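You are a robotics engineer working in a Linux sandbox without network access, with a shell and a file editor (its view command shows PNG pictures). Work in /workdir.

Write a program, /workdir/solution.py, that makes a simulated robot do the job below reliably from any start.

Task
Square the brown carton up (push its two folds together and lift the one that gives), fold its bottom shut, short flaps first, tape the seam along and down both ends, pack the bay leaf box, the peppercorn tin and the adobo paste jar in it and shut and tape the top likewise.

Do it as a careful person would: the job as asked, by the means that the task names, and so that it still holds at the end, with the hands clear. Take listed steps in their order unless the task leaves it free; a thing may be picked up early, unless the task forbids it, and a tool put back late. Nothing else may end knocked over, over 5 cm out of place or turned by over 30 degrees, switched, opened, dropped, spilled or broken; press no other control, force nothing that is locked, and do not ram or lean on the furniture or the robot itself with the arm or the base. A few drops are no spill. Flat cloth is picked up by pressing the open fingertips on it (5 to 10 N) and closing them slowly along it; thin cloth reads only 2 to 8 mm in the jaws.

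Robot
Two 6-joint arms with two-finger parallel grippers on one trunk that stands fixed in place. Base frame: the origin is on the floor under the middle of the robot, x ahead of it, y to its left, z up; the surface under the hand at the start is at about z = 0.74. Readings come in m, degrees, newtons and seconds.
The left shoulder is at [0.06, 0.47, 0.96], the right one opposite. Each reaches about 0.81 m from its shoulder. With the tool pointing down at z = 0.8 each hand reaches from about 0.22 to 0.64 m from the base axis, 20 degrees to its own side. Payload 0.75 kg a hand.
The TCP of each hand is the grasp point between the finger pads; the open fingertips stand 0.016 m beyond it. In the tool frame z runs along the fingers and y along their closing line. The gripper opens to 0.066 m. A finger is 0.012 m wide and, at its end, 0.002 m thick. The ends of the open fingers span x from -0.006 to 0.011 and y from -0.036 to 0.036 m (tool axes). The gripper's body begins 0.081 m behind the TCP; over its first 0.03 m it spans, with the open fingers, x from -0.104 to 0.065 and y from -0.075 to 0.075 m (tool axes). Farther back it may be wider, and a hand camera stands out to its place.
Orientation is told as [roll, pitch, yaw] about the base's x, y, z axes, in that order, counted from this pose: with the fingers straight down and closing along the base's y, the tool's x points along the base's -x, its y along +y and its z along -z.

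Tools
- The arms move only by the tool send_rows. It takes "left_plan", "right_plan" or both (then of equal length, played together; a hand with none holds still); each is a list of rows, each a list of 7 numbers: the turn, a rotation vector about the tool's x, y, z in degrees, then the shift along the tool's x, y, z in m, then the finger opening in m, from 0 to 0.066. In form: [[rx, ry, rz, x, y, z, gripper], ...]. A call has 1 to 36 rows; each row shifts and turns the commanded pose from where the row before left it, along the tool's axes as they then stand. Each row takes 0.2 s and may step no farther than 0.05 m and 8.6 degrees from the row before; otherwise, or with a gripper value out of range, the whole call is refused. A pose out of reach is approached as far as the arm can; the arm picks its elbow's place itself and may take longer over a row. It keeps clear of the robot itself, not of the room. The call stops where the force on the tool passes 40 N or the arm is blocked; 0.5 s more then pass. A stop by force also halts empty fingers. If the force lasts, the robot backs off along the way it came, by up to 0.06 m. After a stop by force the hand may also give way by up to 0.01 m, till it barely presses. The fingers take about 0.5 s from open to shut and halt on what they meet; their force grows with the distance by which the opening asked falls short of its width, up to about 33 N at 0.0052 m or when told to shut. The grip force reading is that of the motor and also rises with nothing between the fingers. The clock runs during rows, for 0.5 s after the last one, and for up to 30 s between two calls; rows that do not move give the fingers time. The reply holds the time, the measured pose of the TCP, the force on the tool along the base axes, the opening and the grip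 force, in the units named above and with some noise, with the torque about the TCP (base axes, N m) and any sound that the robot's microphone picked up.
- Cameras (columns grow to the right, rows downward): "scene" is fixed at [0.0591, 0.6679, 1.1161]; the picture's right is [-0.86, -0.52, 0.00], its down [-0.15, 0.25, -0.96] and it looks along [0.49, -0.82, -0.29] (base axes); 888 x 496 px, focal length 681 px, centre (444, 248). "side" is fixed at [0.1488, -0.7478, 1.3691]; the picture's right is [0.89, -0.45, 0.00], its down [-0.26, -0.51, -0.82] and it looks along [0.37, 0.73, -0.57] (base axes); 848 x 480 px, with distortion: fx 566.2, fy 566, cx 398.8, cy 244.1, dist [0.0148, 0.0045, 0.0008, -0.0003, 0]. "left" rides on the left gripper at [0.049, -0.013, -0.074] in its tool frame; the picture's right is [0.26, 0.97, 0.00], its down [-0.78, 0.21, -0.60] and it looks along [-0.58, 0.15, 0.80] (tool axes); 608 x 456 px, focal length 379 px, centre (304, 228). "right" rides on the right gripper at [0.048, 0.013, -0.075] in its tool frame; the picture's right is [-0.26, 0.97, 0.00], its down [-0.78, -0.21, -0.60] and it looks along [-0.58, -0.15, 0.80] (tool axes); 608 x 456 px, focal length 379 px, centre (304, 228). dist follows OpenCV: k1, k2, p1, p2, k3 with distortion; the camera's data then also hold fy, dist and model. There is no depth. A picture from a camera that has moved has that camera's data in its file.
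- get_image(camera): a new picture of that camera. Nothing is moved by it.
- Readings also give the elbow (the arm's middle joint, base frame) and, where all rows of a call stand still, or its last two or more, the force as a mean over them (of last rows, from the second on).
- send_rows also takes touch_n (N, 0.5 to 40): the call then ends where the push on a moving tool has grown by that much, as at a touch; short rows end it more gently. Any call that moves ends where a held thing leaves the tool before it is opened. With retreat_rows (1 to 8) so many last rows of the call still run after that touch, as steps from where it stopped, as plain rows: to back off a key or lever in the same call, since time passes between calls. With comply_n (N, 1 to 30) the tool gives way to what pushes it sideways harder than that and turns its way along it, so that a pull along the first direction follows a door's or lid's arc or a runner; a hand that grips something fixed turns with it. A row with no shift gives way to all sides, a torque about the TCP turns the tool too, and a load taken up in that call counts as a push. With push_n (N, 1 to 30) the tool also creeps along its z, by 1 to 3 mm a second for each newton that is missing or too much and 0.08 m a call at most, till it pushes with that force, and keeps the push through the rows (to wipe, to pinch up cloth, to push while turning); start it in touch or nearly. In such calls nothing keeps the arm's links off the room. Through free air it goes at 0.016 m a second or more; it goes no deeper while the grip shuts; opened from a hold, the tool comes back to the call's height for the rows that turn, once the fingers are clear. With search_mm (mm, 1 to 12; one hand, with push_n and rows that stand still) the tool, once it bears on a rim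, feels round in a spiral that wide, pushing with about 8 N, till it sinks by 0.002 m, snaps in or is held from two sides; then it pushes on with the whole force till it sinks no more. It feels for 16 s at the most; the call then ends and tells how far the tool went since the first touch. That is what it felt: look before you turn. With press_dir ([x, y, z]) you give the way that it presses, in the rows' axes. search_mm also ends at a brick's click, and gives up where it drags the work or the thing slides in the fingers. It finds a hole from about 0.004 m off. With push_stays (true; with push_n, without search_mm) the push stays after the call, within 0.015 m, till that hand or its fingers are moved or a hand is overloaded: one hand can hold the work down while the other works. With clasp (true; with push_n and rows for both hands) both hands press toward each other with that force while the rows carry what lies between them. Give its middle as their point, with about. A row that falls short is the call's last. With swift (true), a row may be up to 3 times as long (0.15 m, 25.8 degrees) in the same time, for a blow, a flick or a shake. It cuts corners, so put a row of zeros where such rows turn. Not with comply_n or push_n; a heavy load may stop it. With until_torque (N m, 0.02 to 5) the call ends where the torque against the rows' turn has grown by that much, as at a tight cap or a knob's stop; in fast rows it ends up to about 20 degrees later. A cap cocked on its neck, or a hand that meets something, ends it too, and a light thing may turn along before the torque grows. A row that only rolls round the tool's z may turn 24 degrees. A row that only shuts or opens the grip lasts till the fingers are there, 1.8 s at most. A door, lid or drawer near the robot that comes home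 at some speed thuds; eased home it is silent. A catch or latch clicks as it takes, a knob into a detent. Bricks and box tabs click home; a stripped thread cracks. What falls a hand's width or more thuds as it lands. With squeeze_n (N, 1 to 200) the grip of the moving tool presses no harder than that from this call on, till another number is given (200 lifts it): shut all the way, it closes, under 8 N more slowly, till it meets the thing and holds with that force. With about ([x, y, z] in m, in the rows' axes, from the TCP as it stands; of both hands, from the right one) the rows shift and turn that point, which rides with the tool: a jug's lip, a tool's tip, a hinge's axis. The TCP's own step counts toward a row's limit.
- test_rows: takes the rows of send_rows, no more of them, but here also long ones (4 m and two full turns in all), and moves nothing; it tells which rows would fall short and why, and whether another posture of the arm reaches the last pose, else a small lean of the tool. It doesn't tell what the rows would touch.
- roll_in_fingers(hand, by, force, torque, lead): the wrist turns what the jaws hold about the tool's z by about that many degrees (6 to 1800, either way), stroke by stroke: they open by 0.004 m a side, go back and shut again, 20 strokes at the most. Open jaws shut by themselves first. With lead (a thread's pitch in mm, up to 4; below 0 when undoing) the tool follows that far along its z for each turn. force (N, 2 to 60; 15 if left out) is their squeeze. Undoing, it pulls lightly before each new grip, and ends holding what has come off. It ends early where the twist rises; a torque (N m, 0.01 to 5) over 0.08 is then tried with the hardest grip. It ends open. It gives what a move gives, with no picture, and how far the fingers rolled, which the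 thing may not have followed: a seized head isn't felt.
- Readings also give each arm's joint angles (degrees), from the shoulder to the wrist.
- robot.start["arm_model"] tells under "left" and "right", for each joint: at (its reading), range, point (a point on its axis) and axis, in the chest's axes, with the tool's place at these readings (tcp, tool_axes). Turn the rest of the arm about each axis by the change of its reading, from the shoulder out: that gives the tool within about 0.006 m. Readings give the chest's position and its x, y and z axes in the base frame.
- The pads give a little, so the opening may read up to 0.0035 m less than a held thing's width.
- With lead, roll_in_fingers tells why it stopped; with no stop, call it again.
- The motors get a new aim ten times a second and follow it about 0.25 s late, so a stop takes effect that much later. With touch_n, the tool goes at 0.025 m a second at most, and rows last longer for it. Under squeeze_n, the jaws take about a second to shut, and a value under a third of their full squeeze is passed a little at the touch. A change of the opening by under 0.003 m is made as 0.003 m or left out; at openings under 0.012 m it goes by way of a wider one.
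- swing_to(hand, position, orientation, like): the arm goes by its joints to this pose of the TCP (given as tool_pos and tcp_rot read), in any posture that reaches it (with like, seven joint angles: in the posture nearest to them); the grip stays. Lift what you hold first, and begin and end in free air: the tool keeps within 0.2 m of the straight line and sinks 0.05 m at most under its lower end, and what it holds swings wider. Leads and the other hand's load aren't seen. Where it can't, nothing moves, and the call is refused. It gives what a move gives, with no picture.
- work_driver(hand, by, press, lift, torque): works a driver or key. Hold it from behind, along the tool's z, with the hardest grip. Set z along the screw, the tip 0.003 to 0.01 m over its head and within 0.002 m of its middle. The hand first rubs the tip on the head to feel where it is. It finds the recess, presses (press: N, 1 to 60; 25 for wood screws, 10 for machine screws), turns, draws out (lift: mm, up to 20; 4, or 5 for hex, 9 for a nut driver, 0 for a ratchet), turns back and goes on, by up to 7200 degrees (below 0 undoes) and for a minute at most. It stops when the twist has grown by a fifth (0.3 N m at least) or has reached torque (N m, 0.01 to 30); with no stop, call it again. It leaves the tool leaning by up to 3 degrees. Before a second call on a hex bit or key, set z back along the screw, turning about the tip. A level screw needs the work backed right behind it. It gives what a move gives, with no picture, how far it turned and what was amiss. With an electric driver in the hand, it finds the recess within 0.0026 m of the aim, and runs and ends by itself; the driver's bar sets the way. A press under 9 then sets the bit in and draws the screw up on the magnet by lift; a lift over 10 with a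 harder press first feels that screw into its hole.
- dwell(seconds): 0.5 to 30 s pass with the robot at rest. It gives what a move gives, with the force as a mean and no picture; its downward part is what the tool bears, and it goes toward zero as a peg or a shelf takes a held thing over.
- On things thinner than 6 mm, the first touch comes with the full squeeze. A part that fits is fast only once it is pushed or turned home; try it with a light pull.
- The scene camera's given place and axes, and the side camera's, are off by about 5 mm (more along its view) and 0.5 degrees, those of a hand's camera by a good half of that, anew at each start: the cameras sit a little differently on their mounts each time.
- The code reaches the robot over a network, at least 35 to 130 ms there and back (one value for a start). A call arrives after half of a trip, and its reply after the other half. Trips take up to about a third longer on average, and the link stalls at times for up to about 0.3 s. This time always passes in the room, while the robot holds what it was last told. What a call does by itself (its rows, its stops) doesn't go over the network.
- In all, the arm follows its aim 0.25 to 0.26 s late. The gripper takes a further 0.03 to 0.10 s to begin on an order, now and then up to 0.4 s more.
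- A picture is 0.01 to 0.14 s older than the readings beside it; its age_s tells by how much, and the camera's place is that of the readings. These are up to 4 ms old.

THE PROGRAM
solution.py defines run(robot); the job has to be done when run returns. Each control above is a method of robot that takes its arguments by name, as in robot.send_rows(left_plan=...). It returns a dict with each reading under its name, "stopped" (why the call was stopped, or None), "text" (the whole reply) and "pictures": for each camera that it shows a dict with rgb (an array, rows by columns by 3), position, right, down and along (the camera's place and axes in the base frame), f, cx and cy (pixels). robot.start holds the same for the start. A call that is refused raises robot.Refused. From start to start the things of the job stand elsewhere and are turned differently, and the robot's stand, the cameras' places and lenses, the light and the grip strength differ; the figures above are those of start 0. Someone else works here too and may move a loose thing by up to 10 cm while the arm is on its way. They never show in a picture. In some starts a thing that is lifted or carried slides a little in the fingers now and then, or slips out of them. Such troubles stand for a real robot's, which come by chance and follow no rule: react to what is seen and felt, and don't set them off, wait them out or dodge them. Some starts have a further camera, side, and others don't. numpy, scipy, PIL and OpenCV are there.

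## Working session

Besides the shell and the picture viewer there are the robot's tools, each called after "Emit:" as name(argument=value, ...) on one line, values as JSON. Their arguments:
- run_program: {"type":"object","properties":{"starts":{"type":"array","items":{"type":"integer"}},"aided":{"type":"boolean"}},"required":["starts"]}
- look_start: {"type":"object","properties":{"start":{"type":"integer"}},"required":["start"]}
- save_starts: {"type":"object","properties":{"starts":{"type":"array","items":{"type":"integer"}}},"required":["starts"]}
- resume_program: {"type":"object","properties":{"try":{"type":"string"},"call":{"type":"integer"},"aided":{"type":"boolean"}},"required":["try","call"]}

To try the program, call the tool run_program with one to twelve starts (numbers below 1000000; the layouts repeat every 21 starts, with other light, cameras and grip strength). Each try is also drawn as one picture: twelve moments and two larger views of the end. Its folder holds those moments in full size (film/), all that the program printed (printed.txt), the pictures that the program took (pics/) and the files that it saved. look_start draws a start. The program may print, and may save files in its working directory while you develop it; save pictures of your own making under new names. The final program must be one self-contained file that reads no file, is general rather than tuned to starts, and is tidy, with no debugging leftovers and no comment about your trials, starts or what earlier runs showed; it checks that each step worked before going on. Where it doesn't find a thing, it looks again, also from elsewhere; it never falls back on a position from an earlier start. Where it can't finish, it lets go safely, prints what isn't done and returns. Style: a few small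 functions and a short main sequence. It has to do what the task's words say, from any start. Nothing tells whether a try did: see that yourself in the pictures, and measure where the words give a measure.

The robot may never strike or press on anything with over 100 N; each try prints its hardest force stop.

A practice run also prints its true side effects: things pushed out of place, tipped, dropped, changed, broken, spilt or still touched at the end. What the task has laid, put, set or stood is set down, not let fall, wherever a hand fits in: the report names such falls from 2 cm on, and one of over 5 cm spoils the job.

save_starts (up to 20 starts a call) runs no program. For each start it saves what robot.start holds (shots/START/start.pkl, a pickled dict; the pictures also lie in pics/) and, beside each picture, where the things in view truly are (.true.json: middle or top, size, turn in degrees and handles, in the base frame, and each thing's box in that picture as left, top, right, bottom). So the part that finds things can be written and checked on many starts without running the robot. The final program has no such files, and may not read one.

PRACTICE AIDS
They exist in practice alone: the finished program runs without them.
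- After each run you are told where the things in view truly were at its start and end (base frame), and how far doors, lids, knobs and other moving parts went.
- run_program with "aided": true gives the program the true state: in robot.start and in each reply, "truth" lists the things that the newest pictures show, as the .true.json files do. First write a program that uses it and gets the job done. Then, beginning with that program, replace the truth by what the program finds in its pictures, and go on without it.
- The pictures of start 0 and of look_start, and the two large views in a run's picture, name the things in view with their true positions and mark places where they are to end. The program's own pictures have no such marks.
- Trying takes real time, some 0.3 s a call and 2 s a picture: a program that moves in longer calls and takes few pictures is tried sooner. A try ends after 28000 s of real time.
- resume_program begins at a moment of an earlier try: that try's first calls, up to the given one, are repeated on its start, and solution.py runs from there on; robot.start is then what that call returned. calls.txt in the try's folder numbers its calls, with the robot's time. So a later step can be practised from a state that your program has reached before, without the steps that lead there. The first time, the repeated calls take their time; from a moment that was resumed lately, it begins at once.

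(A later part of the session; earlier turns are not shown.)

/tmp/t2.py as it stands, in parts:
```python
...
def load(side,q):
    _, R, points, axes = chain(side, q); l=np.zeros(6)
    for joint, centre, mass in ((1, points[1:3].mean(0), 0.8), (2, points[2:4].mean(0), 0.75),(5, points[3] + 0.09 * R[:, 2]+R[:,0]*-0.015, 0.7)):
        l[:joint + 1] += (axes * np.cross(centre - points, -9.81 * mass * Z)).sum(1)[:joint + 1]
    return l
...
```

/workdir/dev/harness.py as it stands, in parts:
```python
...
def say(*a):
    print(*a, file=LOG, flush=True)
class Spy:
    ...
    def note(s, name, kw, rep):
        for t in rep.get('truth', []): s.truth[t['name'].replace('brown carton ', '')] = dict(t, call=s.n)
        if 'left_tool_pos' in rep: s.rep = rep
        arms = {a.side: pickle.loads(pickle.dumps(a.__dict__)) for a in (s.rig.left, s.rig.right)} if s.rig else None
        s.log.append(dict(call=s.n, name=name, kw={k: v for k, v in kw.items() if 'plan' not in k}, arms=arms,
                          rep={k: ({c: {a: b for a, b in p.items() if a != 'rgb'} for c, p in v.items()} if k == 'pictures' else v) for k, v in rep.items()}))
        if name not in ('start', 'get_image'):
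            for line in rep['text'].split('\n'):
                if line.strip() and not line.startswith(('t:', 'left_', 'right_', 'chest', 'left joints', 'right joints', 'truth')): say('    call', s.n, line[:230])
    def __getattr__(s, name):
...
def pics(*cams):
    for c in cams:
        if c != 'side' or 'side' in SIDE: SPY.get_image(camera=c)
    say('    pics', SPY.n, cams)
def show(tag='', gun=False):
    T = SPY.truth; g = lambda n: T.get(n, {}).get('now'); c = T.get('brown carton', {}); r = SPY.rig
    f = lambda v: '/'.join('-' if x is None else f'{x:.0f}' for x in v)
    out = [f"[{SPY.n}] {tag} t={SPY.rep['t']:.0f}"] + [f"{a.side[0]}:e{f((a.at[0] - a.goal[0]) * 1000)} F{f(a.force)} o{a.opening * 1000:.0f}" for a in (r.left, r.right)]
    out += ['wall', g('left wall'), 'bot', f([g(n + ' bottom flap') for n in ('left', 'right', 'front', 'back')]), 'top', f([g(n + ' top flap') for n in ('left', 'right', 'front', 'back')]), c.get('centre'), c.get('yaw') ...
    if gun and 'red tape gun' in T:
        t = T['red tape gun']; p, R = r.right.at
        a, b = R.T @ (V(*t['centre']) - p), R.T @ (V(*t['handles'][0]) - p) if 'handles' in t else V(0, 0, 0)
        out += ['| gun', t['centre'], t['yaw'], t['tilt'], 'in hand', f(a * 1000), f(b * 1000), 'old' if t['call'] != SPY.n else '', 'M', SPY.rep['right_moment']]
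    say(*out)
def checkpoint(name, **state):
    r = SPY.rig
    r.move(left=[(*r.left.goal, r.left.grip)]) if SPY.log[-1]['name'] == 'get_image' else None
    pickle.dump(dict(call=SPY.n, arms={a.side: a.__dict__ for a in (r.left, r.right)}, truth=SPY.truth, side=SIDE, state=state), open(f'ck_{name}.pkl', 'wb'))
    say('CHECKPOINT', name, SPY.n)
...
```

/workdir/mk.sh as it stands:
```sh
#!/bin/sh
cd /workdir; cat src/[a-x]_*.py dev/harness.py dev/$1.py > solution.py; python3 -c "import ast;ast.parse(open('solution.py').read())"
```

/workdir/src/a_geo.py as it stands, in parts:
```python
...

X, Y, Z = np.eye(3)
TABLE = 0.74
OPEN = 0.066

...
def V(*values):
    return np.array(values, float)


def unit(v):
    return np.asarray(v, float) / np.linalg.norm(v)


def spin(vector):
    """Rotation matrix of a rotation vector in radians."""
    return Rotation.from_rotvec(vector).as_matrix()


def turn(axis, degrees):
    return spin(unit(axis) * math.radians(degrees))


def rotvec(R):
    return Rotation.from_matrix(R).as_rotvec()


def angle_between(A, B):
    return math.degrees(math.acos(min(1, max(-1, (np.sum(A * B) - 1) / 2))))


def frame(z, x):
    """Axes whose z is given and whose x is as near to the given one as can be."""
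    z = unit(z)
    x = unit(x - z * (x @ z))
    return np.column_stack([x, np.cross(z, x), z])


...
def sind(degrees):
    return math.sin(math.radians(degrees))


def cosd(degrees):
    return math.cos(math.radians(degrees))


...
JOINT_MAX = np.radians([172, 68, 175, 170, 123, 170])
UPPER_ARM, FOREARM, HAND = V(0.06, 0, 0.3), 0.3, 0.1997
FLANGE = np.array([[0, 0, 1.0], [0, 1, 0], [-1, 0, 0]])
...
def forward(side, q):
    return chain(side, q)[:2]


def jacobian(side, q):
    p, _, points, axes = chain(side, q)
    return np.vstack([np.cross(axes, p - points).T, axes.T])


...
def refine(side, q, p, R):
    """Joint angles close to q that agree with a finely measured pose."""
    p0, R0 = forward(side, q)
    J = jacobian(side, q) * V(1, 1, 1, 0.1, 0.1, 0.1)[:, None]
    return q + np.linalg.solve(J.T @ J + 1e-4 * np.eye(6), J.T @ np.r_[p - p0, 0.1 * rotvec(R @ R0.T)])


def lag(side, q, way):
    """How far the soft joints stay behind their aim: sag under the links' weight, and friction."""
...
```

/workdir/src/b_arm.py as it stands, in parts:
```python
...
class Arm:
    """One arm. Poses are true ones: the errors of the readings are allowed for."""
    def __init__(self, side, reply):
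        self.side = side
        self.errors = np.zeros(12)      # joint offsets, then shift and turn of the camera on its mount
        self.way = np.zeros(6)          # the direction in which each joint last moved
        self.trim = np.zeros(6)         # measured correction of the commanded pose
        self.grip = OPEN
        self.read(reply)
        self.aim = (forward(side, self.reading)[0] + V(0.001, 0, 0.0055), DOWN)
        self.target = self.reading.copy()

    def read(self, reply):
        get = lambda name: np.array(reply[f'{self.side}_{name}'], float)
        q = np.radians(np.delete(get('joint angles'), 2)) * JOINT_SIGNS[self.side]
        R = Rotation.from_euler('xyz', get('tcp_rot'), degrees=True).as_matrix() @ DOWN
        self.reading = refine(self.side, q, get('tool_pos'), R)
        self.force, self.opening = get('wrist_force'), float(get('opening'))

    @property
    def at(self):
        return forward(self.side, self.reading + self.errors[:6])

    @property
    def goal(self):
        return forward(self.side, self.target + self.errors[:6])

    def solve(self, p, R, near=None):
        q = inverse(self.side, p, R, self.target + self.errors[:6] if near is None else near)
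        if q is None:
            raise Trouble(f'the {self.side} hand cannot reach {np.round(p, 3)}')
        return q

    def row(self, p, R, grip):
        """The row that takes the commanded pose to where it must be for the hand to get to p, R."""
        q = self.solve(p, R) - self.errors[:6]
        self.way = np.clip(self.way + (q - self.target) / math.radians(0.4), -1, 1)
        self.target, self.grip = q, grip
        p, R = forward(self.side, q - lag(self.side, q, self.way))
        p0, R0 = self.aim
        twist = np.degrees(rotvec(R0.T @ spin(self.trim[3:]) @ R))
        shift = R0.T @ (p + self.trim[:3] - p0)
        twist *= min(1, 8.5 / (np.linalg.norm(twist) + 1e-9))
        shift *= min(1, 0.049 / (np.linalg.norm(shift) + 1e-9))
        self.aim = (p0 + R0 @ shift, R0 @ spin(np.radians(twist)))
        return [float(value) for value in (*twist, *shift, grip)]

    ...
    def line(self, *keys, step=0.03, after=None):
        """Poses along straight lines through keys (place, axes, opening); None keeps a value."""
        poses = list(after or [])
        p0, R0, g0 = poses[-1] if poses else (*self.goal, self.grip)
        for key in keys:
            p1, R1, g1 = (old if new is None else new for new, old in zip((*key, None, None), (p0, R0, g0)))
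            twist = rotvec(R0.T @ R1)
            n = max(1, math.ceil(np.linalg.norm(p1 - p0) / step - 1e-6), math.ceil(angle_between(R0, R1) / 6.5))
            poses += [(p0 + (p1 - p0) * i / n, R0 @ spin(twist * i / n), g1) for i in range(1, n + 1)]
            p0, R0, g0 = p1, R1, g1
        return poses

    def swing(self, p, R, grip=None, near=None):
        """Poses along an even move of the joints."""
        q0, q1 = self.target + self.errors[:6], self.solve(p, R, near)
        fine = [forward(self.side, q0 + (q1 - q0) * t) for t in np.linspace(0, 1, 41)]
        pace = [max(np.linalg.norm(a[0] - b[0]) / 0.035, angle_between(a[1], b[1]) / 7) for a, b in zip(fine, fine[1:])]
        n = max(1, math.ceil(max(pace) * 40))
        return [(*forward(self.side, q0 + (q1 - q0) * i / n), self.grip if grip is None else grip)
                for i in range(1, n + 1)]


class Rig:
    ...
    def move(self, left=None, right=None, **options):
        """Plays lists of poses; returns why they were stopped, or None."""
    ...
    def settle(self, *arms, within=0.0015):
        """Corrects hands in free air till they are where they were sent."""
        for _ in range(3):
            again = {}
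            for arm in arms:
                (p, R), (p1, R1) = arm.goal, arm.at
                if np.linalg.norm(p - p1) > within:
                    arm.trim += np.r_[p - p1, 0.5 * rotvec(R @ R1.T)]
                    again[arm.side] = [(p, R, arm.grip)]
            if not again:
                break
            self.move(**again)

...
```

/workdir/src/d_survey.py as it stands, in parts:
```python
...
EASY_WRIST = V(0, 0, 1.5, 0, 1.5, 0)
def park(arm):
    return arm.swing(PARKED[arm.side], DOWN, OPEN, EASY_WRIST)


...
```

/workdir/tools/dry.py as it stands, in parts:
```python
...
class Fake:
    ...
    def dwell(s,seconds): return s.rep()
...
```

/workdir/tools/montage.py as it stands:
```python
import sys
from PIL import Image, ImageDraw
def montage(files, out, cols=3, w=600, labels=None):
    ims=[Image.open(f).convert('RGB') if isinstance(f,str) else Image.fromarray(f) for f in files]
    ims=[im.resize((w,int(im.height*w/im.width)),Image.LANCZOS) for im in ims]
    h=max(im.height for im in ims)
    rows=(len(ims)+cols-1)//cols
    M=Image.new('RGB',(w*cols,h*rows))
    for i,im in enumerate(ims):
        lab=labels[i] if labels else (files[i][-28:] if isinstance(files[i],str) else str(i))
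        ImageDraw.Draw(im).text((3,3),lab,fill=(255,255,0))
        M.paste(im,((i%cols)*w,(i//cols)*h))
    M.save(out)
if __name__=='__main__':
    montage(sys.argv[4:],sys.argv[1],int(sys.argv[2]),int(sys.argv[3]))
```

View /workdir/view/a.png

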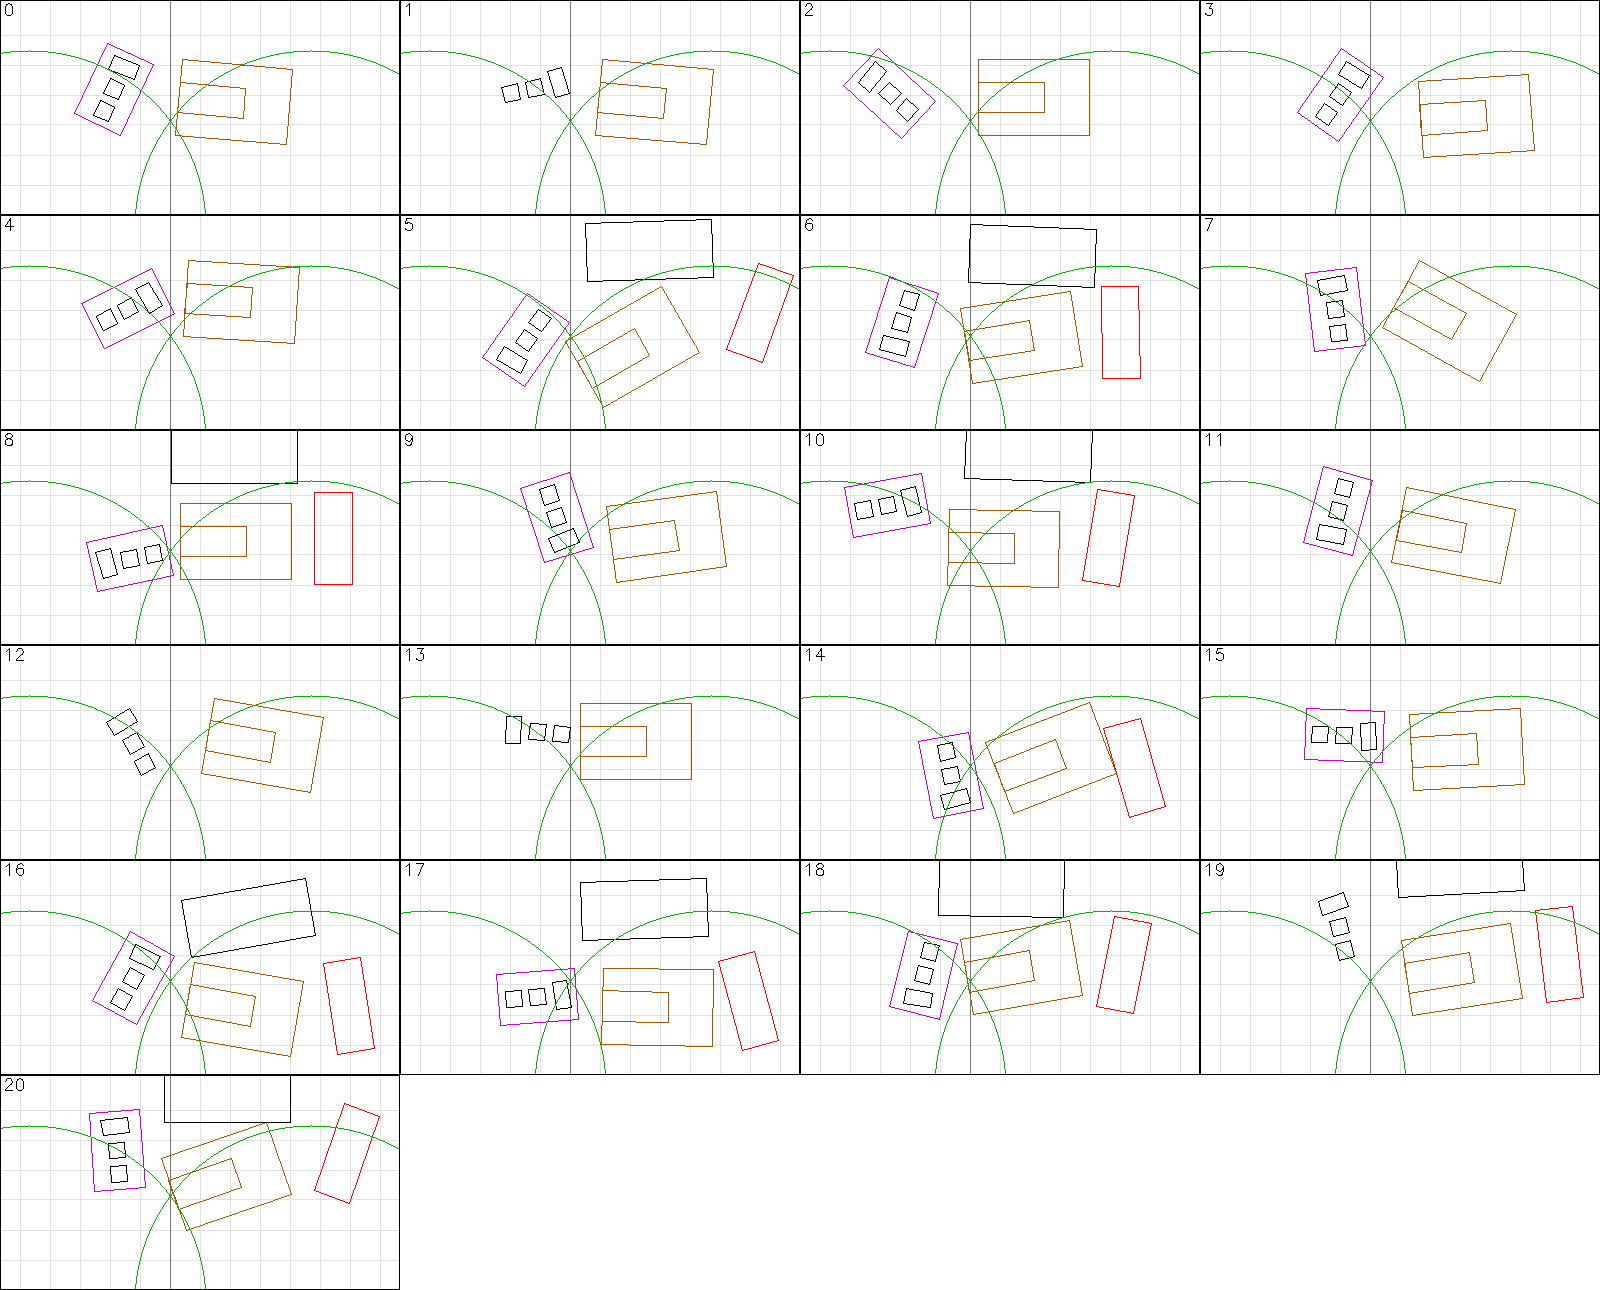

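```bash
cd /workdir && cat > tools/stiff.py <<'E'
exec(open('/workdir/tools/lib.py').read())
for side in ('left','right'):
  A=[];Bm=[]
  for f in glob.glob('runs/008*/log.pkl'):
    L=pickle.load(open(f,'rb')); rows=[]
    for e in L:
        if e['name']!='send_rows' or e['rep']['stopped']: continue
        d=e['arms'][side]; a=Arm.__new__(Arm); a.__dict__.update(d); a.read(e['rep'])
        qc=refine(side,refine(side,a.target,*a.aim),*a.aim)
        tau=-jacobian(side,a.reading).T@np.r_[e['rep'][side+'_wrist_force'],e['rep'][side+'_moment']]
        A.append(tau); Bm.append(qc-a.reading+lag(side,a.reading,np.zeros(6)))
  A=np.array(A);Bm=np.array(Bm)
  for j in range(6):
    k=np.polyfit(A[:,j],Bm[:,j],1); r=Bm[:,j]-np.polyval(k,A[:,j])
    print(side,j,'K %.0f'%(1/k[0]),'off %.2f'%np.degrees(k[1]),'res %.2f'%np.degrees(r.std()),'range',A[:,j].min().round(1),A[:,j].max().round(1), 'corr %.2f'%np.corrcoef(A[:,j],Bm[:,j])[0,1])
E
python3 tools/stiff.py; for s in 5 26 6 31; do grep -E "in 0|arc" runs/008_start$s/log.txt | cut -c1-110 | tail -7; done
```

```text
left 0 K 96 off -0.13 res 0.46 range -6.6 2.9 corr 0.87
left 1 K 209 off -0.04 res 0.51 range -3.1 11.9 corr 0.89
left 2 K 343 off 0.06 res 0.33 range -6.4 5.2 corr 0.77
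left 3 K 90 off -0.12 res 0.49 range -2.0 0.6 corr 0.46
left 4 K 351 off -0.12 res 0.39 range -5.2 3.8 corr 0.58
left 5 K 13 off 0.07 res 0.58 range -0.2 0.4 corr 0.68
right 0 K 88 off -0.11 res 0.62 range -2.0 7.5 corr 0.86
right 1 K 177 off 0.08 res 0.85 range -4.9 12.2 corr 0.57
right 2 K 299 off 0.15 res 0.38 range -6.8 5.8 corr 0.74
right 3 K 78 off -0.40 res 3.79 range -5.0 2.6 corr 0.14
right 4 K 551 off -0.06 res 0.79 range -4.8 4.2 corr 0.21
right 5 K 14 off 0.37 res 3.83 range -0.9 0.2 corr 0.12
[38] in 0.000 t=77 l:e-1/1/5 F-7/16/8 o0 r:e1/-3/2 F12/0/-7 o0 wall 2.0 bot 0/-0/0/0 top 0/-0/0/0 [0.338, -0.1
[39] in 0.010 t=78 l:e-3/1/5 F-9/19/12 o0 r:e7/-15/5 F15/-4/-6 o0 wall 2.0 bot 0/-0/0/0 top 0/-0/0/0 [0.342, -
[40] in 0.020 t=79 l:e-5/3/5 F-13/28/18 o0 r:e14/-29/6 F18/-10/-5 o0 wall 2.0 bot 0/-0/0/0 top 0/-0/0/0 [0.345
[41] in 0.011 t=79 l:e-2/2/4 F-8/16/11 o0 r:e9/-16/6 F16/-5/-6 o0 wall 2.0 bot 0/-0/0/0 top 0/-0/0/0 [0.338, -
[42] in 0.015 t=79 l:e-3/2/4 F-9/18/12 o0 r:e11/-22/7 F16/-8/-6 o0 wall 2.4 bot 0/-0/0/0 top 0/-0/0/0 [0.338, 
[44] arc 4 t=80 l:e-3/2/4 F-9/18/12 o0 r:e12/-23/7 F16/-7/-8 o0 wall 2.9 bot 0/-0/0/0 top 0/-0/0/0 [0.338, -0.
[45] arc 7 t=81 l:e-3/2/4 F-8/17/12 o0 r:e9/-24/6 F10/-8/-5 o0 wall 5.4 bot 0/-0/0/0 top 0/-0/0/0 [0.338, -0.1
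[46] arc 11 t=82 l:e-3/2/4 F-8/17/12 o0 r:e10/-25/7 F12/-8/-6 o0 wall 7.3 bot 0/-0/0/0 top 0/-0/0/0 [0.338, -0
[47] arc 16 t=83 l:e-3/2/4 F-7/17/13 o0 r:e11/-27/5 F12/-8/-5 o0 wall 7.7 bot 0/-0/0/0 top 0/-0/0/0 [0.338, -0
[49] arc 22 t=84 l:e-3/2/4 F-8/16/13 o0 r:e12/-30/6 F14/-9/-4 o0 wall 7.7 bot 0/-0/0/0 top 0/-0/0/0 [0.338, -0
[38] in 0.000 t=75 l:e7/-1/8 F-5/8/9 o0 r:e1/-3/-1 F-6/-2/3 o66 wall 2.0 bot 0/-0/0/0 top 0/-0/0/0 [0.402, -0.
[39] in 0.010 t=76 l:e12/5/8 F-9/16/11 o0 r:e6/-15/-1 F-0/-7/5 o66 wall 2.0 bot 0/-0/0/0 top 0/-0/0/0 [0.407, 
[40] in 0.020 t=77 l:e19/12/9 F-12/22/16 o0 r:e11/-28/-1 F-6/-13/4 o66 wall 2.0 bot 0/-0/0/0 top 0/-0/0/0 [0.4
[41] in 0.030 t=78 l:e24/18/8 F-15/29/20 o0 r:e17/-41/-1 F-4/-19/4 o66 wall 2.0 bot 0/-0/0/0 top 0/-0/0/0 [0.4
[41] in 0.030 t=78 l:e27/29/4 F-11/24/8 o0 r:e8/-31/0 F-11/-18/12 o0 wall 2.0 bot 0/-0/0/0 top 0/-0/0/0 [0.44,
[42] in 0.040 t=79 l:e36/39/4 F-12/28/9 o0 r:e11/-41/1 F-15/-23/13 o0 wall 2.0 bot 0/-0/0/0 top 0/-0/0/0 [0.44
[44] arc 4 t=80 l:e37/39/4 F-9/25/9 o0 r:e10/-42/-4 F-3/-18/-6 o0 wall 2.0 bot 0/-0/0/0 top 0/-0/0/0 [0.448, -
[45] arc 7 t=80 l:e37/39/4 F-9/25/10 o0 r:e10/-42/-6 F-0/-17/-7 o0 wall 2.0 bot 0/-0/0/0 top 0/-0/0/0 [0.448, 
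[46] arc 11 t=82 l:e37/39/4 F-9/25/9 o0 r:e11/-43/-6 F-2/-18/-8 o0 wall 2.0 bot 0/-0/0/0 top 0/-0/0/0 [0.448, 
[47] arc 16 t=82 l:e37/39/4 F-9/24/10 o0 r:e13/-45/-5 F-3/-21/-7 o0 wall 2.0 bot 0/-0/0/0 top 0/-0/0/0 [0.449,
[49] arc 22 t=84 l:e38/39/4 F-9/24/9 o0 r:e14/-49/-4 F-2/-20/-6 o0 wall 2.0 bot 0/-0/0/0 top 0/-0/0/0 [0.449, 
```

```bash
cd /workdir && python3 - <<'E'
s=open('src/b_arm.py').read()
s=s.replace("""        self.grip = OPEN
        self.read(reply)""","""        self.grip, self.push = OPEN, np.zeros(3)
        self.load = (0.0, np.zeros(3))  # mass in the hand, and its centre in the tool's frame
        self.read(reply)""")
s=s.replace('''    def row(self, p, R, grip):
        """The row that takes the commanded pose to where it must be for the hand to get to p, R."""
        q = self.solve(p, R) - self.errors[:6]
        self.way = np.clip(self.way + (q - self.target) / math.radians(0.4), -1, 1)
        self.target, self.grip = q, grip
        p, R = forward(self.side, q - lag(self.side, q, self.way))
''','''    def strain(self):
        """How far the soft joints give under the hand's push and load."""
        weight = 9.81 * self.load[0] * Z
        wrench = np.r_[self.push + weight, np.cross(self.goal[1] @ self.load[1], weight)]
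        return jacobian(self.side, self.target).T @ wrench / STIFFNESS

    def row(self, p, R, grip, push):
        """The row that takes the commanded pose to where it must be for the hand to push so at p, R."""
        q = self.solve(p, R) - self.errors[:6]
        self.way = np.clip(self.way + (q - self.target) / math.radians(0.4), -1, 1)
        self.target, self.grip, self.push = q, grip, push
        p, R = forward(self.side, q - lag(self.side, q, self.way) + self.strain())
''')
s=s.replace('''        self.target = self.reading.copy()
        self.aim = forward(self.side, self.target - lag(self.side, self.target, self.way))
        self.trim[:] = 0
''','''        self.target, self.push = self.reading.copy(), np.zeros(3)
        self.aim = forward(self.side, self.target - lag(self.side, self.target, self.way) + self.strain())
        self.trim[:] = 0
''')
s=s.replace('''        """Poses along straight lines through keys (place, axes, opening); None keeps a value."""
        poses = list(after or [])
        p0, R0, g0 = poses[-1] if poses else (*self.goal, self.grip)
        for key in keys:
            p1, R1, g1 = (old if new is None else new for new, old in zip((*key, None, None), (p0, R0, g0)))
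            twist = rotvec(R0.T @ R1)
            n = max(1, math.ceil(np.linalg.norm(p1 - p0) / step - 1e-6), math.ceil(angle_between(R0, R1) / 6.5))
            poses += [(p0 + (p1 - p0) * i / n, R0 @ spin(twist * i / n), g1) for i in range(1, n + 1)]
            p0, R0, g0 = p1, R1, g1
        return poses
''','''        """Poses along straight lines through keys (place, axes, opening, push); None keeps a value."""
        poses = list(after or [])
        for key in keys:
            p0, R0, _, f0 = last = poses[-1] if poses else self.pose
            p1, R1, grip, f1 = (old if new is None else new for new, old in zip((*key, None, None, None), last))
            twist = rotvec(R0.T @ R1)
            n = math.ceil(max(np.linalg.norm(p1 - p0) / step, angle_between(R0, R1) / 6.5,
                              np.linalg.norm(f1 - f0) / 4, 1) - 1e-6)
            poses += [(p0 + (p1 - p0) * t, R0 @ spin(twist * t), grip, f0 + (f1 - f0) * t)
                      for t in np.arange(1, n + 1) / n]
        return poses
''')
s=s.replace('''    def solve(self, p, R, near=None):''','''    @property
    def pose(self):
        return (*self.goal, self.grip, self.push)

    def solve(self, p, R, near=None):''')
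s=s.replace("self.grip if grip is None else grip)\n","self.grip if grip is None else grip, NONE)\n")
s=s.replace("again[arm.side] = [(p, R, arm.grip)]","again[arm.side] = [arm.pose]")
open('src/b_arm.py','w').write(s)
s=open('src/a_geo.py').read()
s=s.replace("X, Y, Z = np.eye(3)\n","X, Y, Z = np.eye(3)\nNONE = np.zeros(3)\n")
s=s.replace("UPPER_ARM, FOREARM","STIFFNESS = V(80, 160, 280, 85, 250, 13)\nUPPER_ARM, FOREARM",1)
open('src/a_geo.py','w').write(s)
s=open('dev/harness.py').read()
s=s.replace("r.move(left=[(*r.left.goal, r.left.grip)])","r.move(left=[r.left.pose])")
s+='''def carton():
    T = SPY.truth; c = T['brown carton']; B = turn(Z, c['yaw']); return V(*c['centre'][:2], TABLE), B
'''
open('dev/harness.py','w').write(s)
E
cat > dev/e5.py <<'E'
RESUME = ('008_start10', 'cal')
TIP = V(-0.002, 0, 0.016)
def main(rig, L, R, o, yaw):
    pics('side'); c0 = carton()[0]; off = o - c0
    first = True
    for tl, zl, tr, zr, F in ((25, .003, 5, .003, 20), (25, .003, 35, .009, 20), (25, .003, 15, .003, 20), (25, .003, 30, .003, 20), (32, .004, 5, .003, 20), (15, .002, 5, .003, 20), (32, .004, 35, .009, 20), (15, .002, 35, .009, 20), (25, .003, 5, .003, 14), (25, .003, 35, .009, 14)):
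        o, B = carton(); o = o + off; u = B[:, 0]; W = lambda a, b, z: o + B @ V(a, b, z)
        RL = frame(u * sind(tl) - Z * cosd(tl), -u); RR = frame(-u * sind(tr) - Z * cosd(tr), u)
        l = lambda a, z, f=NONE: (W(a, 0, z) - RL @ TIP, RL, 0, f); r = lambda a, z, f=NONE: (W(a, 0, z) - RR @ TIP, RR, 0, f)
        if first: rig.move(left=L.swing(*l(-0.122, 0.07)[:3], EASY_WRIST), right=R.swing(*r(0.272, 0.09)[:3], EASY_WRIST)); first = False
        rig.move(left=L.line(l(-0.12, 0.015), step=0.02), right=R.line(r(0.272, 0.02), step=0.02)); rig.settle(L, R)
        rig.move(left=L.line(l(-0.118, zl, -2 * Z), l(-0.11, zl, -2 * Z), step=0.007), right=R.line(r(0.27, zr), r(0.26, zr), step=0.007))
        say('TRY', tl, zl, tr, zr, F); show('down')
        rig.move(left=L.line(l(-0.11, zl, F * u - 2 * Z)), right=R.line(r(0.26, zr, -F * u))); show('in')
        for h in (0.015, 0.03):
            rig.move(right=R.line(r(0.26, zr + h, -F * unit(u * 0.37 + Z * h)), step=0.005)); show(f'up {h}')
        rig.move(left=L.line(l(-0.11, zl, 5 * u)), right=R.line(r(0.26, zr + h, -5 * u), r(0.26, zr, -5 * u), step=0.008))
        rig.move(left=L.line(l(-0.12, zl), l(-0.12, 0.015), step=0.008), right=R.line(r(0.272, zr), r(0.272, 0.02), step=0.008))
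E
./mk.sh e5 && grep CHECK runs/008_start10/log.txt
```

```text
CHECKPOINT cal 29
CHECKPOINT sq 56
```

Emit:
resume_program(try="008_start10", call=29, aided=true)

```text
start 10: the program ran to its end; ended at 197 s after 101 calls; force stops 3, the hardest at 44 N; side effects: none; picture: runs/009_start10/film.png
truly, at the start (base frame, m): brown carton middle [0.423, -0.038, 0.742], turned -91.0 degrees; bay leaf box middle [0.579, 0.196, 0.762], turned -166.0 degrees; brown carton inside top [0.379, -0.037, 0.818], turned -91.0 degrees; peppercorn tin middle [0.565, 0.275, 0.764], turned -170.0 degrees; adobo paste jar middle [0.55, 0.353, 0.764], turned -170.0 degrees; pink tray middle [0.565, 0.275, 0.747], turned -170.0 degrees; brown carton left bottom flap middle [0.339, -0.001, 0.748], turned to 0.0 degrees (shut 90.0, open 0.0); brown carton front bottom flap middle [0.335, -0.036, 0.742], turned to 0.0 degrees (shut 90.0, open 0.0); brown carton left wall middle [0.424, -0.003, 0.748], turned to 2.0 degrees (shut 90.0, open 0.0); brown carton back bottom flap middle [0.332, -0.186, 0.751], turned to 0.0 degrees (shut 90.0, open 0.0); brown carton right bottom flap middle [0.335, -0.221, 0.744], turned to -0.0 degrees (shut 90.0, open 0.0); brown carton back wall middle [0.421, -0.188, 0.751], turned to 178.0 degrees (shut 90.0, open 0.0); brown carton left top flap middle [0.509, -0.004, 0.748], turned to 0.0 degrees (shut 90.0, open 0.0); brown carton right wall middle [0.42, -0.223, 0.744], turned to 2.0 degrees (shut 90.0, open 0.0); brown carton front top flap middle [0.512, -0.039, 0.742], turned to 0.0 degrees (shut 90.0, open 0.0); brown carton back top flap middle [0.51, -0.189, 0.751], turned to 0.0 degrees (shut 90.0, open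 0.0)
truly, at the end (base frame, m): brown carton middle [0.402, -0.055, 0.742], turned -88.0 degrees; bay leaf box middle [0.579, 0.196, 0.762], turned -166.0 degrees; brown carton inside top [0.357, -0.056, 0.818], turned -88.0 degrees; peppercorn tin middle [0.565, 0.275, 0.764], turned -170.0 degrees; adobo paste jar middle [0.55, 0.353, 0.764], turned -170.0 degrees; brown carton left wall middle [0.401, -0.02, 0.748], turned to 2.0 degrees (shut 90.0, open 0.0); brown carton right wall middle [0.408, -0.24, 0.744], turned to 2.0 degrees (shut 90.0, open 0.0); brown carton left top flap middle [0.486, -0.017, 0.748], turned to 0.0 degrees (shut 90.0, open 0.0); brown carton right top flap middle [0.493, -0.237, 0.744], turned to 0.0 degrees (shut 90.0, open 0.0); brown carton back wall middle [0.407, -0.205, 0.751], turned to 178.0 degrees (shut 90.0, open 0.0); brown carton left bottom flap middle [0.316, -0.022, 0.748], turned to 0.0 degrees (shut 90.0, open 0.0); brown carton right bottom flap middle [0.323, -0.242, 0.744], turned to 0.0 degrees (shut 90.0, open 0.0); red tape gun middle [0.456, -0.462, 0.769], turned -9.0 degrees; brown carton back top flap middle [0.495, -0.202, 0.751], turned to 0.0 degrees (shut 90.0, open 0.0); brown carton front top flap middle [0.491, -0.052, 0.742], turned to 0.0 degrees (shut 90.0, open 0.0); brown carton back bottom flap middle [0.318, -0.207, 0.751], turned to 0.0 degrees (shut 90.0, open 0.0)
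truly, parts that move: brown carton left bottom flap turns from 90 (shut) to 0 (open) degrees: 0 at the start, 0 to 0 on the way, 0 at the end; brown carton front bottom flap turns from 90 (shut) to 0 (open) degrees: 0 at the start, 0 to 0.1 on the way, 0.1 at the end; brown carton left wall turns from 90 (shut) to 0 (open) degrees: 2 at the start, 2 to 14.8 on the way, 2 at the end; brown carton back bottom flap turns from 90 (shut) to 0 (open) degrees: 0 at the start, 0 to 0 on the way, 0 at the end; brown carton right bottom flap turns from 90 (shut) to 0 (open) degrees: -0 at the start, -0 to -0 on the way, 0 at the end; brown carton back wall turns from 90 (shut) to 0 (open) degrees: 178 at the start, 165.2 to 178 on the way, 178 at the end; brown carton left top flap turns from 90 (shut) to 0 (open) degrees: 0 at the start, 0 to 0 on the way, 0 at the end; brown carton right wall turns from 90 (shut) to 0 (open) degrees: 2 at the start, 2 to 14.8 on the way, 2 at the end
```

```bash
cd /workdir && sed -e 's/ o0//g; s/bot .* top [^ ]* //' runs/009_start10/log.txt | cut -c1-150
```

```text
    pics 30 ('side',)
TRY 25 0.003 5 0.003 20
[36] down t=73 l:e4/5/2 F-11/14/14 r:e3/-0/4 F-8/-4/2 wall 2.0 [0.423, -0.038, 0.742] -91.0 0
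[37] in t=75 l:e5/1/2 F-8/26/3 r:e3/3/5 F-4/-19/1 wall 2.0 [0.425, -0.035, 0.742] -92.0 0
[38] up 0.015 t=76 l:e4/-0/2 F-7/24/3 r:e2/3/4 F-1/-16/-7 wall 7.8 [0.426, -0.036, 0.742] -92.0 0
[39] up 0.03 t=77 l:e2/-2/2 F-6/22/3 r:e2/3/5 F-0/-16/-7 wall 13.7 [0.424, -0.039, 0.742] -92.0 0
TRY 25 0.003 35 0.009 20
[46] down t=86 l:e1/9/1 F-17/19/24 r:e-0/-3/-3 F-7/-4/6 wall 2.0 [0.427, -0.039, 0.742] -91.0 0
[47] in t=88 l:e5/4/2 F1/19/9 r:e-1/7/-2 F-5/-15/4 wall 2.0 [0.429, -0.033, 0.743] -92.0 0
[48] up 0.015 t=89 l:e4/3/2 F-0/20/7 r:e0/7/1 F7/-11/-8 wall 8.6 [0.428, -0.034, 0.743] -93.0 0
[49] up 0.03 t=90 l:e3/1/2 F1/18/8 r:e-2/8/-0 F8/-10/-8 wall 14.1 [0.427, -0.036, 0.742] -92.0 0
    call 56 stops so far: 1, the hardest at 40 N
    call 56 stopped in row 5 (left hand): the force on the tool passed its limit at 40 N (the readings are from after the stop); the commanded pose is
TRY 25 0.003 15 0.003 20
[56] down t=99 l:e0/0/0 F6/-3/3 r:e0/0/0 F2/2/-2 wall 2.0 [0.427, -0.038, 0.742] -92.0 0
    call 57 stops so far: 1, the hardest at 40 N
[57] in t=101 l:e-3/-1/2 F-0/16/1 r:e-4/2/2 F-5/-18/0 wall 2.5 [0.429, -0.037, 0.743] -92.0 0
    call 58 stops so far: 1, the hardest at 40 N
[58] up 0.015 t=102 l:e-3/-1/2 F0/16/-0 r:e-4/2/4 F0/-15/-8 wall 3.2 [0.429, -0.037, 0.748] -92.0 2
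    call 59 stops so far: 1, the hardest at 40 N
[59] up 0.03 t=103 l:e-3/-1/2 F2/15/0 r:e-4/3/4 F-1/-16/-7 wall 3.2 [0.429, -0.037, 0.752] -92.0 5
    call 60 stops so far: 1, the hardest at 40 N
    call 61 stops so far: 1, the hardest at 40 N
    call 62 stops so far: 1, the hardest at 40 N
    call 63 stops so far: 1, the hardest at 40 N
    call 64 stops so far: 1, the hardest at 40 N
    call 65 stops so far: 1, the hardest at 40 N
    call 66 stops so far: 2, the hardest at 40 N
    call 66 stopped in row 5 (left hand): the force on the tool passed its limit at 40 N (the readings are from after the stop); the commanded pose is
TRY 25 0.003 30 0.003 20
[66] down t=112 l:e0/0/0 F1/-2/-0 r:e0/0/0 F1/-0/4 wall 2.0 [0.43, -0.038, 0.742] -92.0 0
    call 67 stops so far: 2, the hardest at 40 N
[67] in t=114 l:e1/-2/2 F-2/19/2 r:e2/0/3 F2/-16/4 wall 2.0 [0.431, -0.038, 0.742] -93.0 0
    call 68 stops so far: 2, the hardest at 40 N
[68] up 0.015 t=115 l:e1/-2/2 F-2/19/1 r:e-0/1/4 F8/-14/-7 wall 7.6 [0.431, -0.038, 0.742] -93.0 0
    call 69 stops so far: 2, the hardest at 40 N
[69] up 0.03 t=116 l:e0/-3/2 F-1/18/-0 r:e-2/3/3 F6/-12/-8 wall 13.1 [0.43, -0.039, 0.742] -93.0 0
    call 70 stops so far: 2, the hardest at 40 N
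    call 71 stops so far: 2, the hardest at 40 N
    call 72 stops so far: 2, the hardest at 40 N
    call 73 stops so far: 2, the hardest at 40 N
    call 74 stops so far: 2, the hardest at 40 N
    call 75 stops so far: 2, the hardest at 40 N
    call 76 stops so far: 2, the hardest at 40 N
TRY 32 0.004 5 0.003 20
[76] down t=125 l:e9/6/1 F-15/18/23 r:e-0/-13/-3 F-10/-8/16 wall 2.0 [0.43, -0.039, 0.742] -93.0 0
    call 77 stops so far: 2, the hardest at 40 N
[77] in t=127 l:e7/-6/2 F2/16/9 r:e-1/-6/-2 F-5/-21/10 wall 2.0 [0.43, -0.042, 0.742] -93.0 0
    call 78 stops so far: 2, the hardest at 40 N
[78] up 0.015 t=128 l:e7/-6/2 F0/20/9 r:e-3/-5/-6 F3/-18/-8 wall 2.0 [0.43, -0.042, 0.745] -93.0 2
    call 79 stops so far: 2, the hardest at 40 N
[79] up 0.03 t=129 l:e7/-6/2 F-1/20/13 r:e-4/-4/-7 F2/-17/-7 wall 2.1 [0.429, -0.042, 0.749] -93.0 4
    call 80 stops so far: 2, the hardest at 40 N
    call 81 stops so far: 2, the hardest at 40 N
    call 82 stops so far: 2, the hardest at 40 N
    call 83 stops so far: 2, the hardest at 40 N
    call 84 stops so far: 2, the hardest at 40 N
    call 85 stops so far: 2, the hardest at 40 N
    call 86 stops so far: 2, the hardest at 40 N
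TRY 15 0.002 5 0.003 20
[86] down t=138 l:e4/-0/8 F-9/7/3 r:e7/2/3 F-9/-5/3 wall 2.0 [0.429, -0.038, 0.742] -92.0 0
    call 87 stops so far: 2, the hardest at 40 N
[87] in t=140 l:e-34/-43/13 F-1/4/-2 r:e-5/37/4 F-4/-2/-2 wall 2.0 [0.435, -0.004, 0.742] -96.0 0
    call 88 stops so far: 2, the hardest at 40 N
[88] up 0.015 t=141 l:e-34/-43/13 F-2/2/-3 r:e-5/39/9 F0/1/-6 wall 2.0 [0.435, -0.003, 0.742] -96.0 0
    call 89 stops so far: 2, the hardest at 40 N
[89] up 0.03 t=142 l:e-34/-43/13 F-1/2/-2 r:e-6/39/7 F-0/-0/-7 wall 2.0 [0.435, -0.003, 0.742] -96.0 0
    call 90 stops so far: 2, the hardest at 40 N
    call 91 stops so far: 2, the hardest at 40 N
    call 92 stops so far: 2, the hardest at 40 N
    call 93 stops so far: 2, the hardest at 40 N
    call 94 stops so far: 2, the hardest at 40 N
    call 95 stops so far: 2, the hardest at 40 N
    call 96 stops so far: 3, the hardest at 44 N
    call 96 stopped in row 4 (left hand): the force on the tool passed its limit at 44 N (the readings are from after the stop); the commanded pose is
TRY 32 0.004 35 0.009 20
[96] down t=151 l:e0/0/0 F6/-3/2 r:e0/0/0 F5/2/-5 wall 2.0 [0.435, -0.002, 0.742] -96.0 0
    call 97 stops so far: 3, the hardest at 44 N
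[97] in t=153 l:e-4/-2/3 F-2/20/6 r:e-6/1/1 F-4/-17/-1 wall 2.0 [0.435, -0.002, 0.742] -97.0 0
    call 98 stops so far: 3, the hardest at 44 N
[98] up 0.015 t=154 l:e-38/-42/5 F-1/1/0 r:e-17/30/11 F1/2/-6 wall 2.0 [0.409, -0.048, 0.742] -88.0 0
    call 99 stops so far: 3, the hardest at 44 N
[99] up 0.03 t=156 l:e-38/-42/5 F-1/2/1 r:e-15/30/12 F6/2/-7 wall 2.0 [0.409, -0.048, 0.742] -88.0 0
    call 100 stops so far: 3, the hardest at 44 N
    call 101 stops so far: 3, the hardest at 44 N
    call 102 stops so far: 3, the hardest at 44 N
    call 103 stops so far: 3, the hardest at 44 N
    call 104 stops so far: 3, the hardest at 44 N
    call 105 stops so far: 3, the hardest at 44 N
TRY 15 0.002 35 0.009 20
[105] down t=164 l:e4/8/1 F-10/14/13 r:e3/1/0 F-7/-1/4 wall 2.0 [0.408, -0.055, 0.742] -88.0 0
    call 106 stops so far: 3, the hardest at 44 N
[106] in t=165 l:e3/2/1 F0/16/3 r:e3/4/-1 F-1/-17/2 wall 2.0 [0.406, -0.053, 0.742] -89.0 0
    call 107 stops so far: 3, the hardest at 44 N
[107] up 0.015 t=166 l:e2/1/1 F-1/19/3 r:e5/5/2 F7/-15/-7 wall 8.8 [0.407, -0.053, 0.742] -89.0 0
    call 108 stops so far: 3, the hardest at 44 N
[108] up 0.03 t=168 l:e1/-0/1 F-0/16/1 r:e3/6/3 F8/-12/-6 wall 14.8 [0.406, -0.055, 0.742] -88.0 0
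    call 109 stops so far: 3, the hardest at 44 N
    call 110 stops so far: 3, the hardest at 44 N
    call 111 stops so far: 3, the hardest at 44 N
    call 112 stops so far: 3, the hardest at 44 N
    call 113 stops so far: 3, the hardest at 44 N
    call 114 stops so far: 3, the hardest at 44 N
    call 115 stops so far: 3, the hardest at 44 N
TRY 25 0.003 5 0.003 14
[115] down t=177 l:e6/7/2 F-9/13/13 r:e-4/-2/-2 F-9/-4/4 wall 2.0 [0.406, -0.055, 0.742] -89.0 0
    call 116 stops so far: 3, the hardest at 44 N
[116] in t=178 l:e5/3/2 F1/11/4 r:e-7/2/-2 F-7/-16/1 wall 2.1 [0.406, -0.051, 0.743] -89.0 0
    call 117 stops so far: 3, the hardest at 44 N
[117] up 0.015 t=179 l:e5/3/2 F1/13/4 r:e-6/2/-1 F1/-11/-7 wall 2.4 [0.406, -0.052, 0.747] -89.0 2
    call 118 stops so far: 3, the hardest at 44 N
[118] up 0.03 t=181 l:e4/2/2 F1/12/3 r:e-6/2/-2 F1/-10/-7 wall 2.4 [0.406, -0.052, 0.752] -89.0 4
    call 119 stops so far: 3, the hardest at 44 N
    call 120 stops so far: 3, the hardest at 44 N
    call 121 stops so far: 3, the hardest at 44 N
    call 122 stops so far: 3, the hardest at 44 N
    call 123 stops so far: 3, the hardest at 44 N
    call 124 stops so far: 3, the hardest at 44 N
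    call 125 stops so far: 3, the hardest at 44 N
TRY 25 0.003 35 0.009 14
[125] down t=190 l:e7/3/1 F-9/14/14 r:e4/-0/-0 F-6/-1/4 wall 2.0 [0.406, -0.053, 0.742] -88.0 0
    call 126 stops so far: 3, the hardest at 44 N
[126] in t=191 l:e7/-1/2 F-2/15/4 r:e4/1/-1 F-5/-14/4 wall 2.1 [0.405, -0.052, 0.742] -89.0 0
    call 127 stops so far: 3, the hardest at 44 N
[127] up 0.015 t=192 l:e6/-2/2 F-2/15/5 r:e5/2/1 F6/-11/-7 wall 8.5 [0.404, -0.054, 0.742] -89.0 0
    call 128 stops so far: 3, the hardest at 44 N
[128] up 0.03 t=193 l:e4/-5/2 F-2/15/4 r:e5/2/1 F8/-8/-7 wall 14.0 [0.402, -0.056, 0.743] -89.0 0
    call 129 stops so far: 3, the hardest at 44 N
    call 130 stops so far: 3, the hardest at 44 N
```

```bash
cd /workdir && python3 - <<'E'
s=open('dev/harness.py').read()
s=s.replace("'left joints', 'right joints', 'truth')","'left joints', 'right joints', 'truth', 'stops so far')")
s=s.replace("""    out += ['wall', g('left wall'), 'bot', f([g(n + ' bottom flap') for n in ('left', 'right', 'front', 'back')]), 'top', f([g(n + ' top flap') for n in ('left', 'right', 'front', 'back')]), c.get('centre'), c.get('yaw'), c.get('tilt')]""",
"""    out += ['w', g('left wall'), 'b', f([g(n + ' bottom flap') for n in ('left', 'right', 'front', 'back')]), 't', f([g(n + ' top flap') for n in ('left', 'right', 'front', 'back')]), f(V(*c.get('centre', (0, 0, 0))) * 1000), f([c.get('yaw'), c.get('tilt')])]""")
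open('dev/harness.py','w').write(s)
E
cat > dev/e5.py <<'E'
RESUME = ('008_start10', 'cal')
TIP = V(-0.002, 0, 0.016)
def main(rig, L, R, o, yaw):
    pics('side'); B = turn(Z, yaw); u, v = B[:, 0], B[:, 1]; W = lambda a, b, z: o + B @ V(a, b, z)
    RL = frame(u * sind(25) - Z * cosd(25), -u)
    l = lambda a, z, f=NONE: (W(a, 0, z) - RL @ TIP, RL, 0, f)
    def r(a, z, f=NONE, t=32):
        RR = frame(-u * sind(t) - Z * cosd(t), u); return (W(a, 0, z) - RR @ V(-0.0035, 0, 0.012), RR, 0, f)
    rig.move(left=L.swing(*l(-0.122, 0.07)[:3], EASY_WRIST), right=R.swing(*r(0.272, 0.09)[:3], EASY_WRIST))
    rig.move(left=L.line(l(-0.12, 0.015), step=0.02), right=R.line(r(0.272, 0.024), step=0.02)); rig.settle(L, R)
    rig.move(left=L.line(l(-0.12, .003, -Z), step=0.005), right=R.line(r(0.272, .008), step=0.005)); show('down')
    o = o - u * 0.008
    rig.move(right=R.line(r(0.262, .008), step=0.005)); show('meet')
    rig.move(left=L.line(l(-0.112, .003, 18 * u - Z)), right=R.line(r(0.262, .008, -18 * u))); show('in')
    for th in (8, 16, 30, 45, 60, 70, 80):
        F = np.interp(th, (10, 20, 45, 90), (18, 12, 6, 4)); a, z = 0.112 + 0.15 * cosd(th), 0.005 + 0.15 * sind(th); d = unit(u * (a + 0.11) + Z * z)
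        rig.move(left=L.line(l(-0.112, .003, F * (d @ u) * u - Z)), right=R.line(r(a, z, -F * d, np.interp(th, (10, 80), (32, 0))), step=0.008)); show(f'arc {th}')
    pics('side', 'scene'); checkpoint('arc', o=o, yaw=yaw)
    rig.move(left=L.line(l(-0.112, .003)), right=R.line(r(a, z, NONE, 0), r(a + 0.06, z - 0.01, NONE, 0), r(a + 0.1, z + 0.02, NONE, 0), step=0.008)); show('released')
    SPY.dwell(seconds=5); show('later'); pics('side', 'scene')
    rig.move(left=L.line(l(-0.13, .03), l(-0.16, .15)), right=R.line(r(a + 0.1, z + 0.1, NONE, 0))); show()
    # back bottom flap pushed down
    o, B = carton(); th = SPY.truth['left wall']['now']; u, v = B[:, 0], B[:, 1]
    RR = frame(-Z + 0.3 * v, v); cu, cz = 0.15 * cosd(th), 0.007 + 0.15 * sind(th)
    k = lambda an: (W(cu, -0.0507 - 0.05 * cosd(an) - 0.004 * sind(an), cz - 0.05 * sind(an)) - RR @ V(0.002, 0, 0.016), RR, 0)
    rig.move(left=park(L), right=R.swing(k(0)[0] + Z * 0.06, RR, 0))
    for top in (20, 40, 65):
        rig.move(right=R.line(*[k(an) for an in range(0, top + 1, 5)], step=0.01)); show(f'flap {top}')
        rig.move(right=R.line(*[k(an) for an in range(top, -11, -10)], step=0.01)); show('back')
    SPY.dwell(seconds=10); show('later'); pics('side', 'scene')
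E
./mk.sh e5
```

```text
(no output)
```

Emit:
resume_program(try="008_start10", call=29, aided=true)

```text
start 10: the program ran to its end; ended at 127 s after 33 calls; force stops 0; side effects: none; picture: runs/010_start10/film.png
truly, at the start (base frame, m): brown carton middle [0.423, -0.038, 0.742], turned -91.0 degrees; bay leaf box middle [0.579, 0.196, 0.762], turned -166.0 degrees; brown carton inside top [0.379, -0.037, 0.818], turned -91.0 degrees; peppercorn tin middle [0.565, 0.275, 0.764], turned -170.0 degrees; adobo paste jar middle [0.55, 0.353, 0.764], turned -170.0 degrees; pink tray middle [0.565, 0.275, 0.747], turned -170.0 degrees; brown carton left bottom flap middle [0.339, -0.001, 0.748], turned to 0.0 degrees (shut 90.0, open 0.0); brown carton front bottom flap middle [0.335, -0.036, 0.742], turned to 0.0 degrees (shut 90.0, open 0.0); brown carton left wall middle [0.424, -0.003, 0.748], turned to 2.0 degrees (shut 90.0, open 0.0); brown carton back bottom flap middle [0.332, -0.186, 0.751], turned to 0.0 degrees (shut 90.0, open 0.0); brown carton right bottom flap middle [0.335, -0.221, 0.744], turned to -0.0 degrees (shut 90.0, open 0.0); brown carton back wall middle [0.421, -0.188, 0.751], turned to 178.0 degrees (shut 90.0, open 0.0); brown carton left top flap middle [0.509, -0.004, 0.748], turned to 0.0 degrees (shut 90.0, open 0.0); brown carton right wall middle [0.42, -0.223, 0.744], turned to 2.0 degrees (shut 90.0, open 0.0); brown carton front top flap middle [0.512, -0.039, 0.742], turned to 0.0 degrees (shut 90.0, open 0.0); brown carton back top flap middle [0.51, -0.189, 0.751], turned to 0.0 degrees (shut 90.0, open 0.0)
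truly, at the end (base frame, m): brown carton middle [0.429, -0.03, 0.742], turned -90.0 degrees; bay leaf box middle [0.579, 0.196, 0.762], turned -166.0 degrees; brown carton inside top [0.384, -0.03, 0.818], turned -90.0 degrees; peppercorn tin middle [0.565, 0.275, 0.764], turned -170.0 degrees; adobo paste jar middle [0.55, 0.353, 0.764], turned -170.0 degrees; brown carton back bottom flap middle [0.34, -0.179, 0.766], turned to 0.0 degrees (shut 90.0, open 0.0); brown carton right bottom flap middle [0.344, -0.215, 0.752], turned to -0.0 degrees (shut 90.0, open 0.0); brown carton back wall middle [0.429, -0.179, 0.766], turned to 172.2 degrees (shut 90.0, open 0.0); brown carton right wall middle [0.429, -0.215, 0.752], turned to 7.8 degrees (shut 90.0, open 0.0); brown carton front bottom flap middle [0.34, -0.03, 0.742], turned to 0.2 degrees (shut 90.0, open 0.0); brown carton left bottom flap middle [0.343, 0.006, 0.756], turned to 0.0 degrees (shut 90.0, open 0.0); brown carton back top flap middle [0.518, -0.178, 0.766], turned to 0.0 degrees (shut 90.0, open 0.0); brown carton right top flap middle [0.514, -0.214, 0.752], turned to -0.0 degrees (shut 90.0, open 0.0); brown carton left wall middle [0.428, 0.006, 0.756], turned to 7.8 degrees (shut 90.0, open 0.0); brown carton front top flap middle [0.517, -0.03, 0.742], turned to 0.3 degrees (shut 90.0, open 0.0); brown carton left top flap middle [0.513, 0.006, 0.756], turned to 0.0 degrees (shut 90.0, open 0.0)
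truly, parts that move: brown carton left bottom flap turns from 90 (shut) to 0 (open) degrees: 0 at the start, 0 to 0 on the way, 0 at the end; brown carton front bottom flap turns from 90 (shut) to 0 (open) degrees: 0 at the start, 0 to 0.2 on the way, 0.2 at the end; brown carton left wall turns from 90 (shut) to 0 (open) degrees: 2 at the start, 2 to 73 on the way, 7.8 at the end; brown carton back bottom flap turns from 90 (shut) to 0 (open) degrees: 0 at the start, 0 to 0 on the way, 0 at the end; brown carton right bottom flap turns from 90 (shut) to 0 (open) degrees: -0 at the start, -0 to -0 on the way, -0 at the end; brown carton back wall turns from 90 (shut) to 0 (open) degrees: 178 at the start, 107 to 178 on the way, 172.2 at the end; brown carton left top flap turns from 90 (shut) to 0 (open) degrees: 0 at the start, 0 to 0 on the way, 0 at the end; brown carton right wall turns from 90 (shut) to 0 (open) degrees: 2 at the start, 2 to 73 on the way, 7.8 at the end
```

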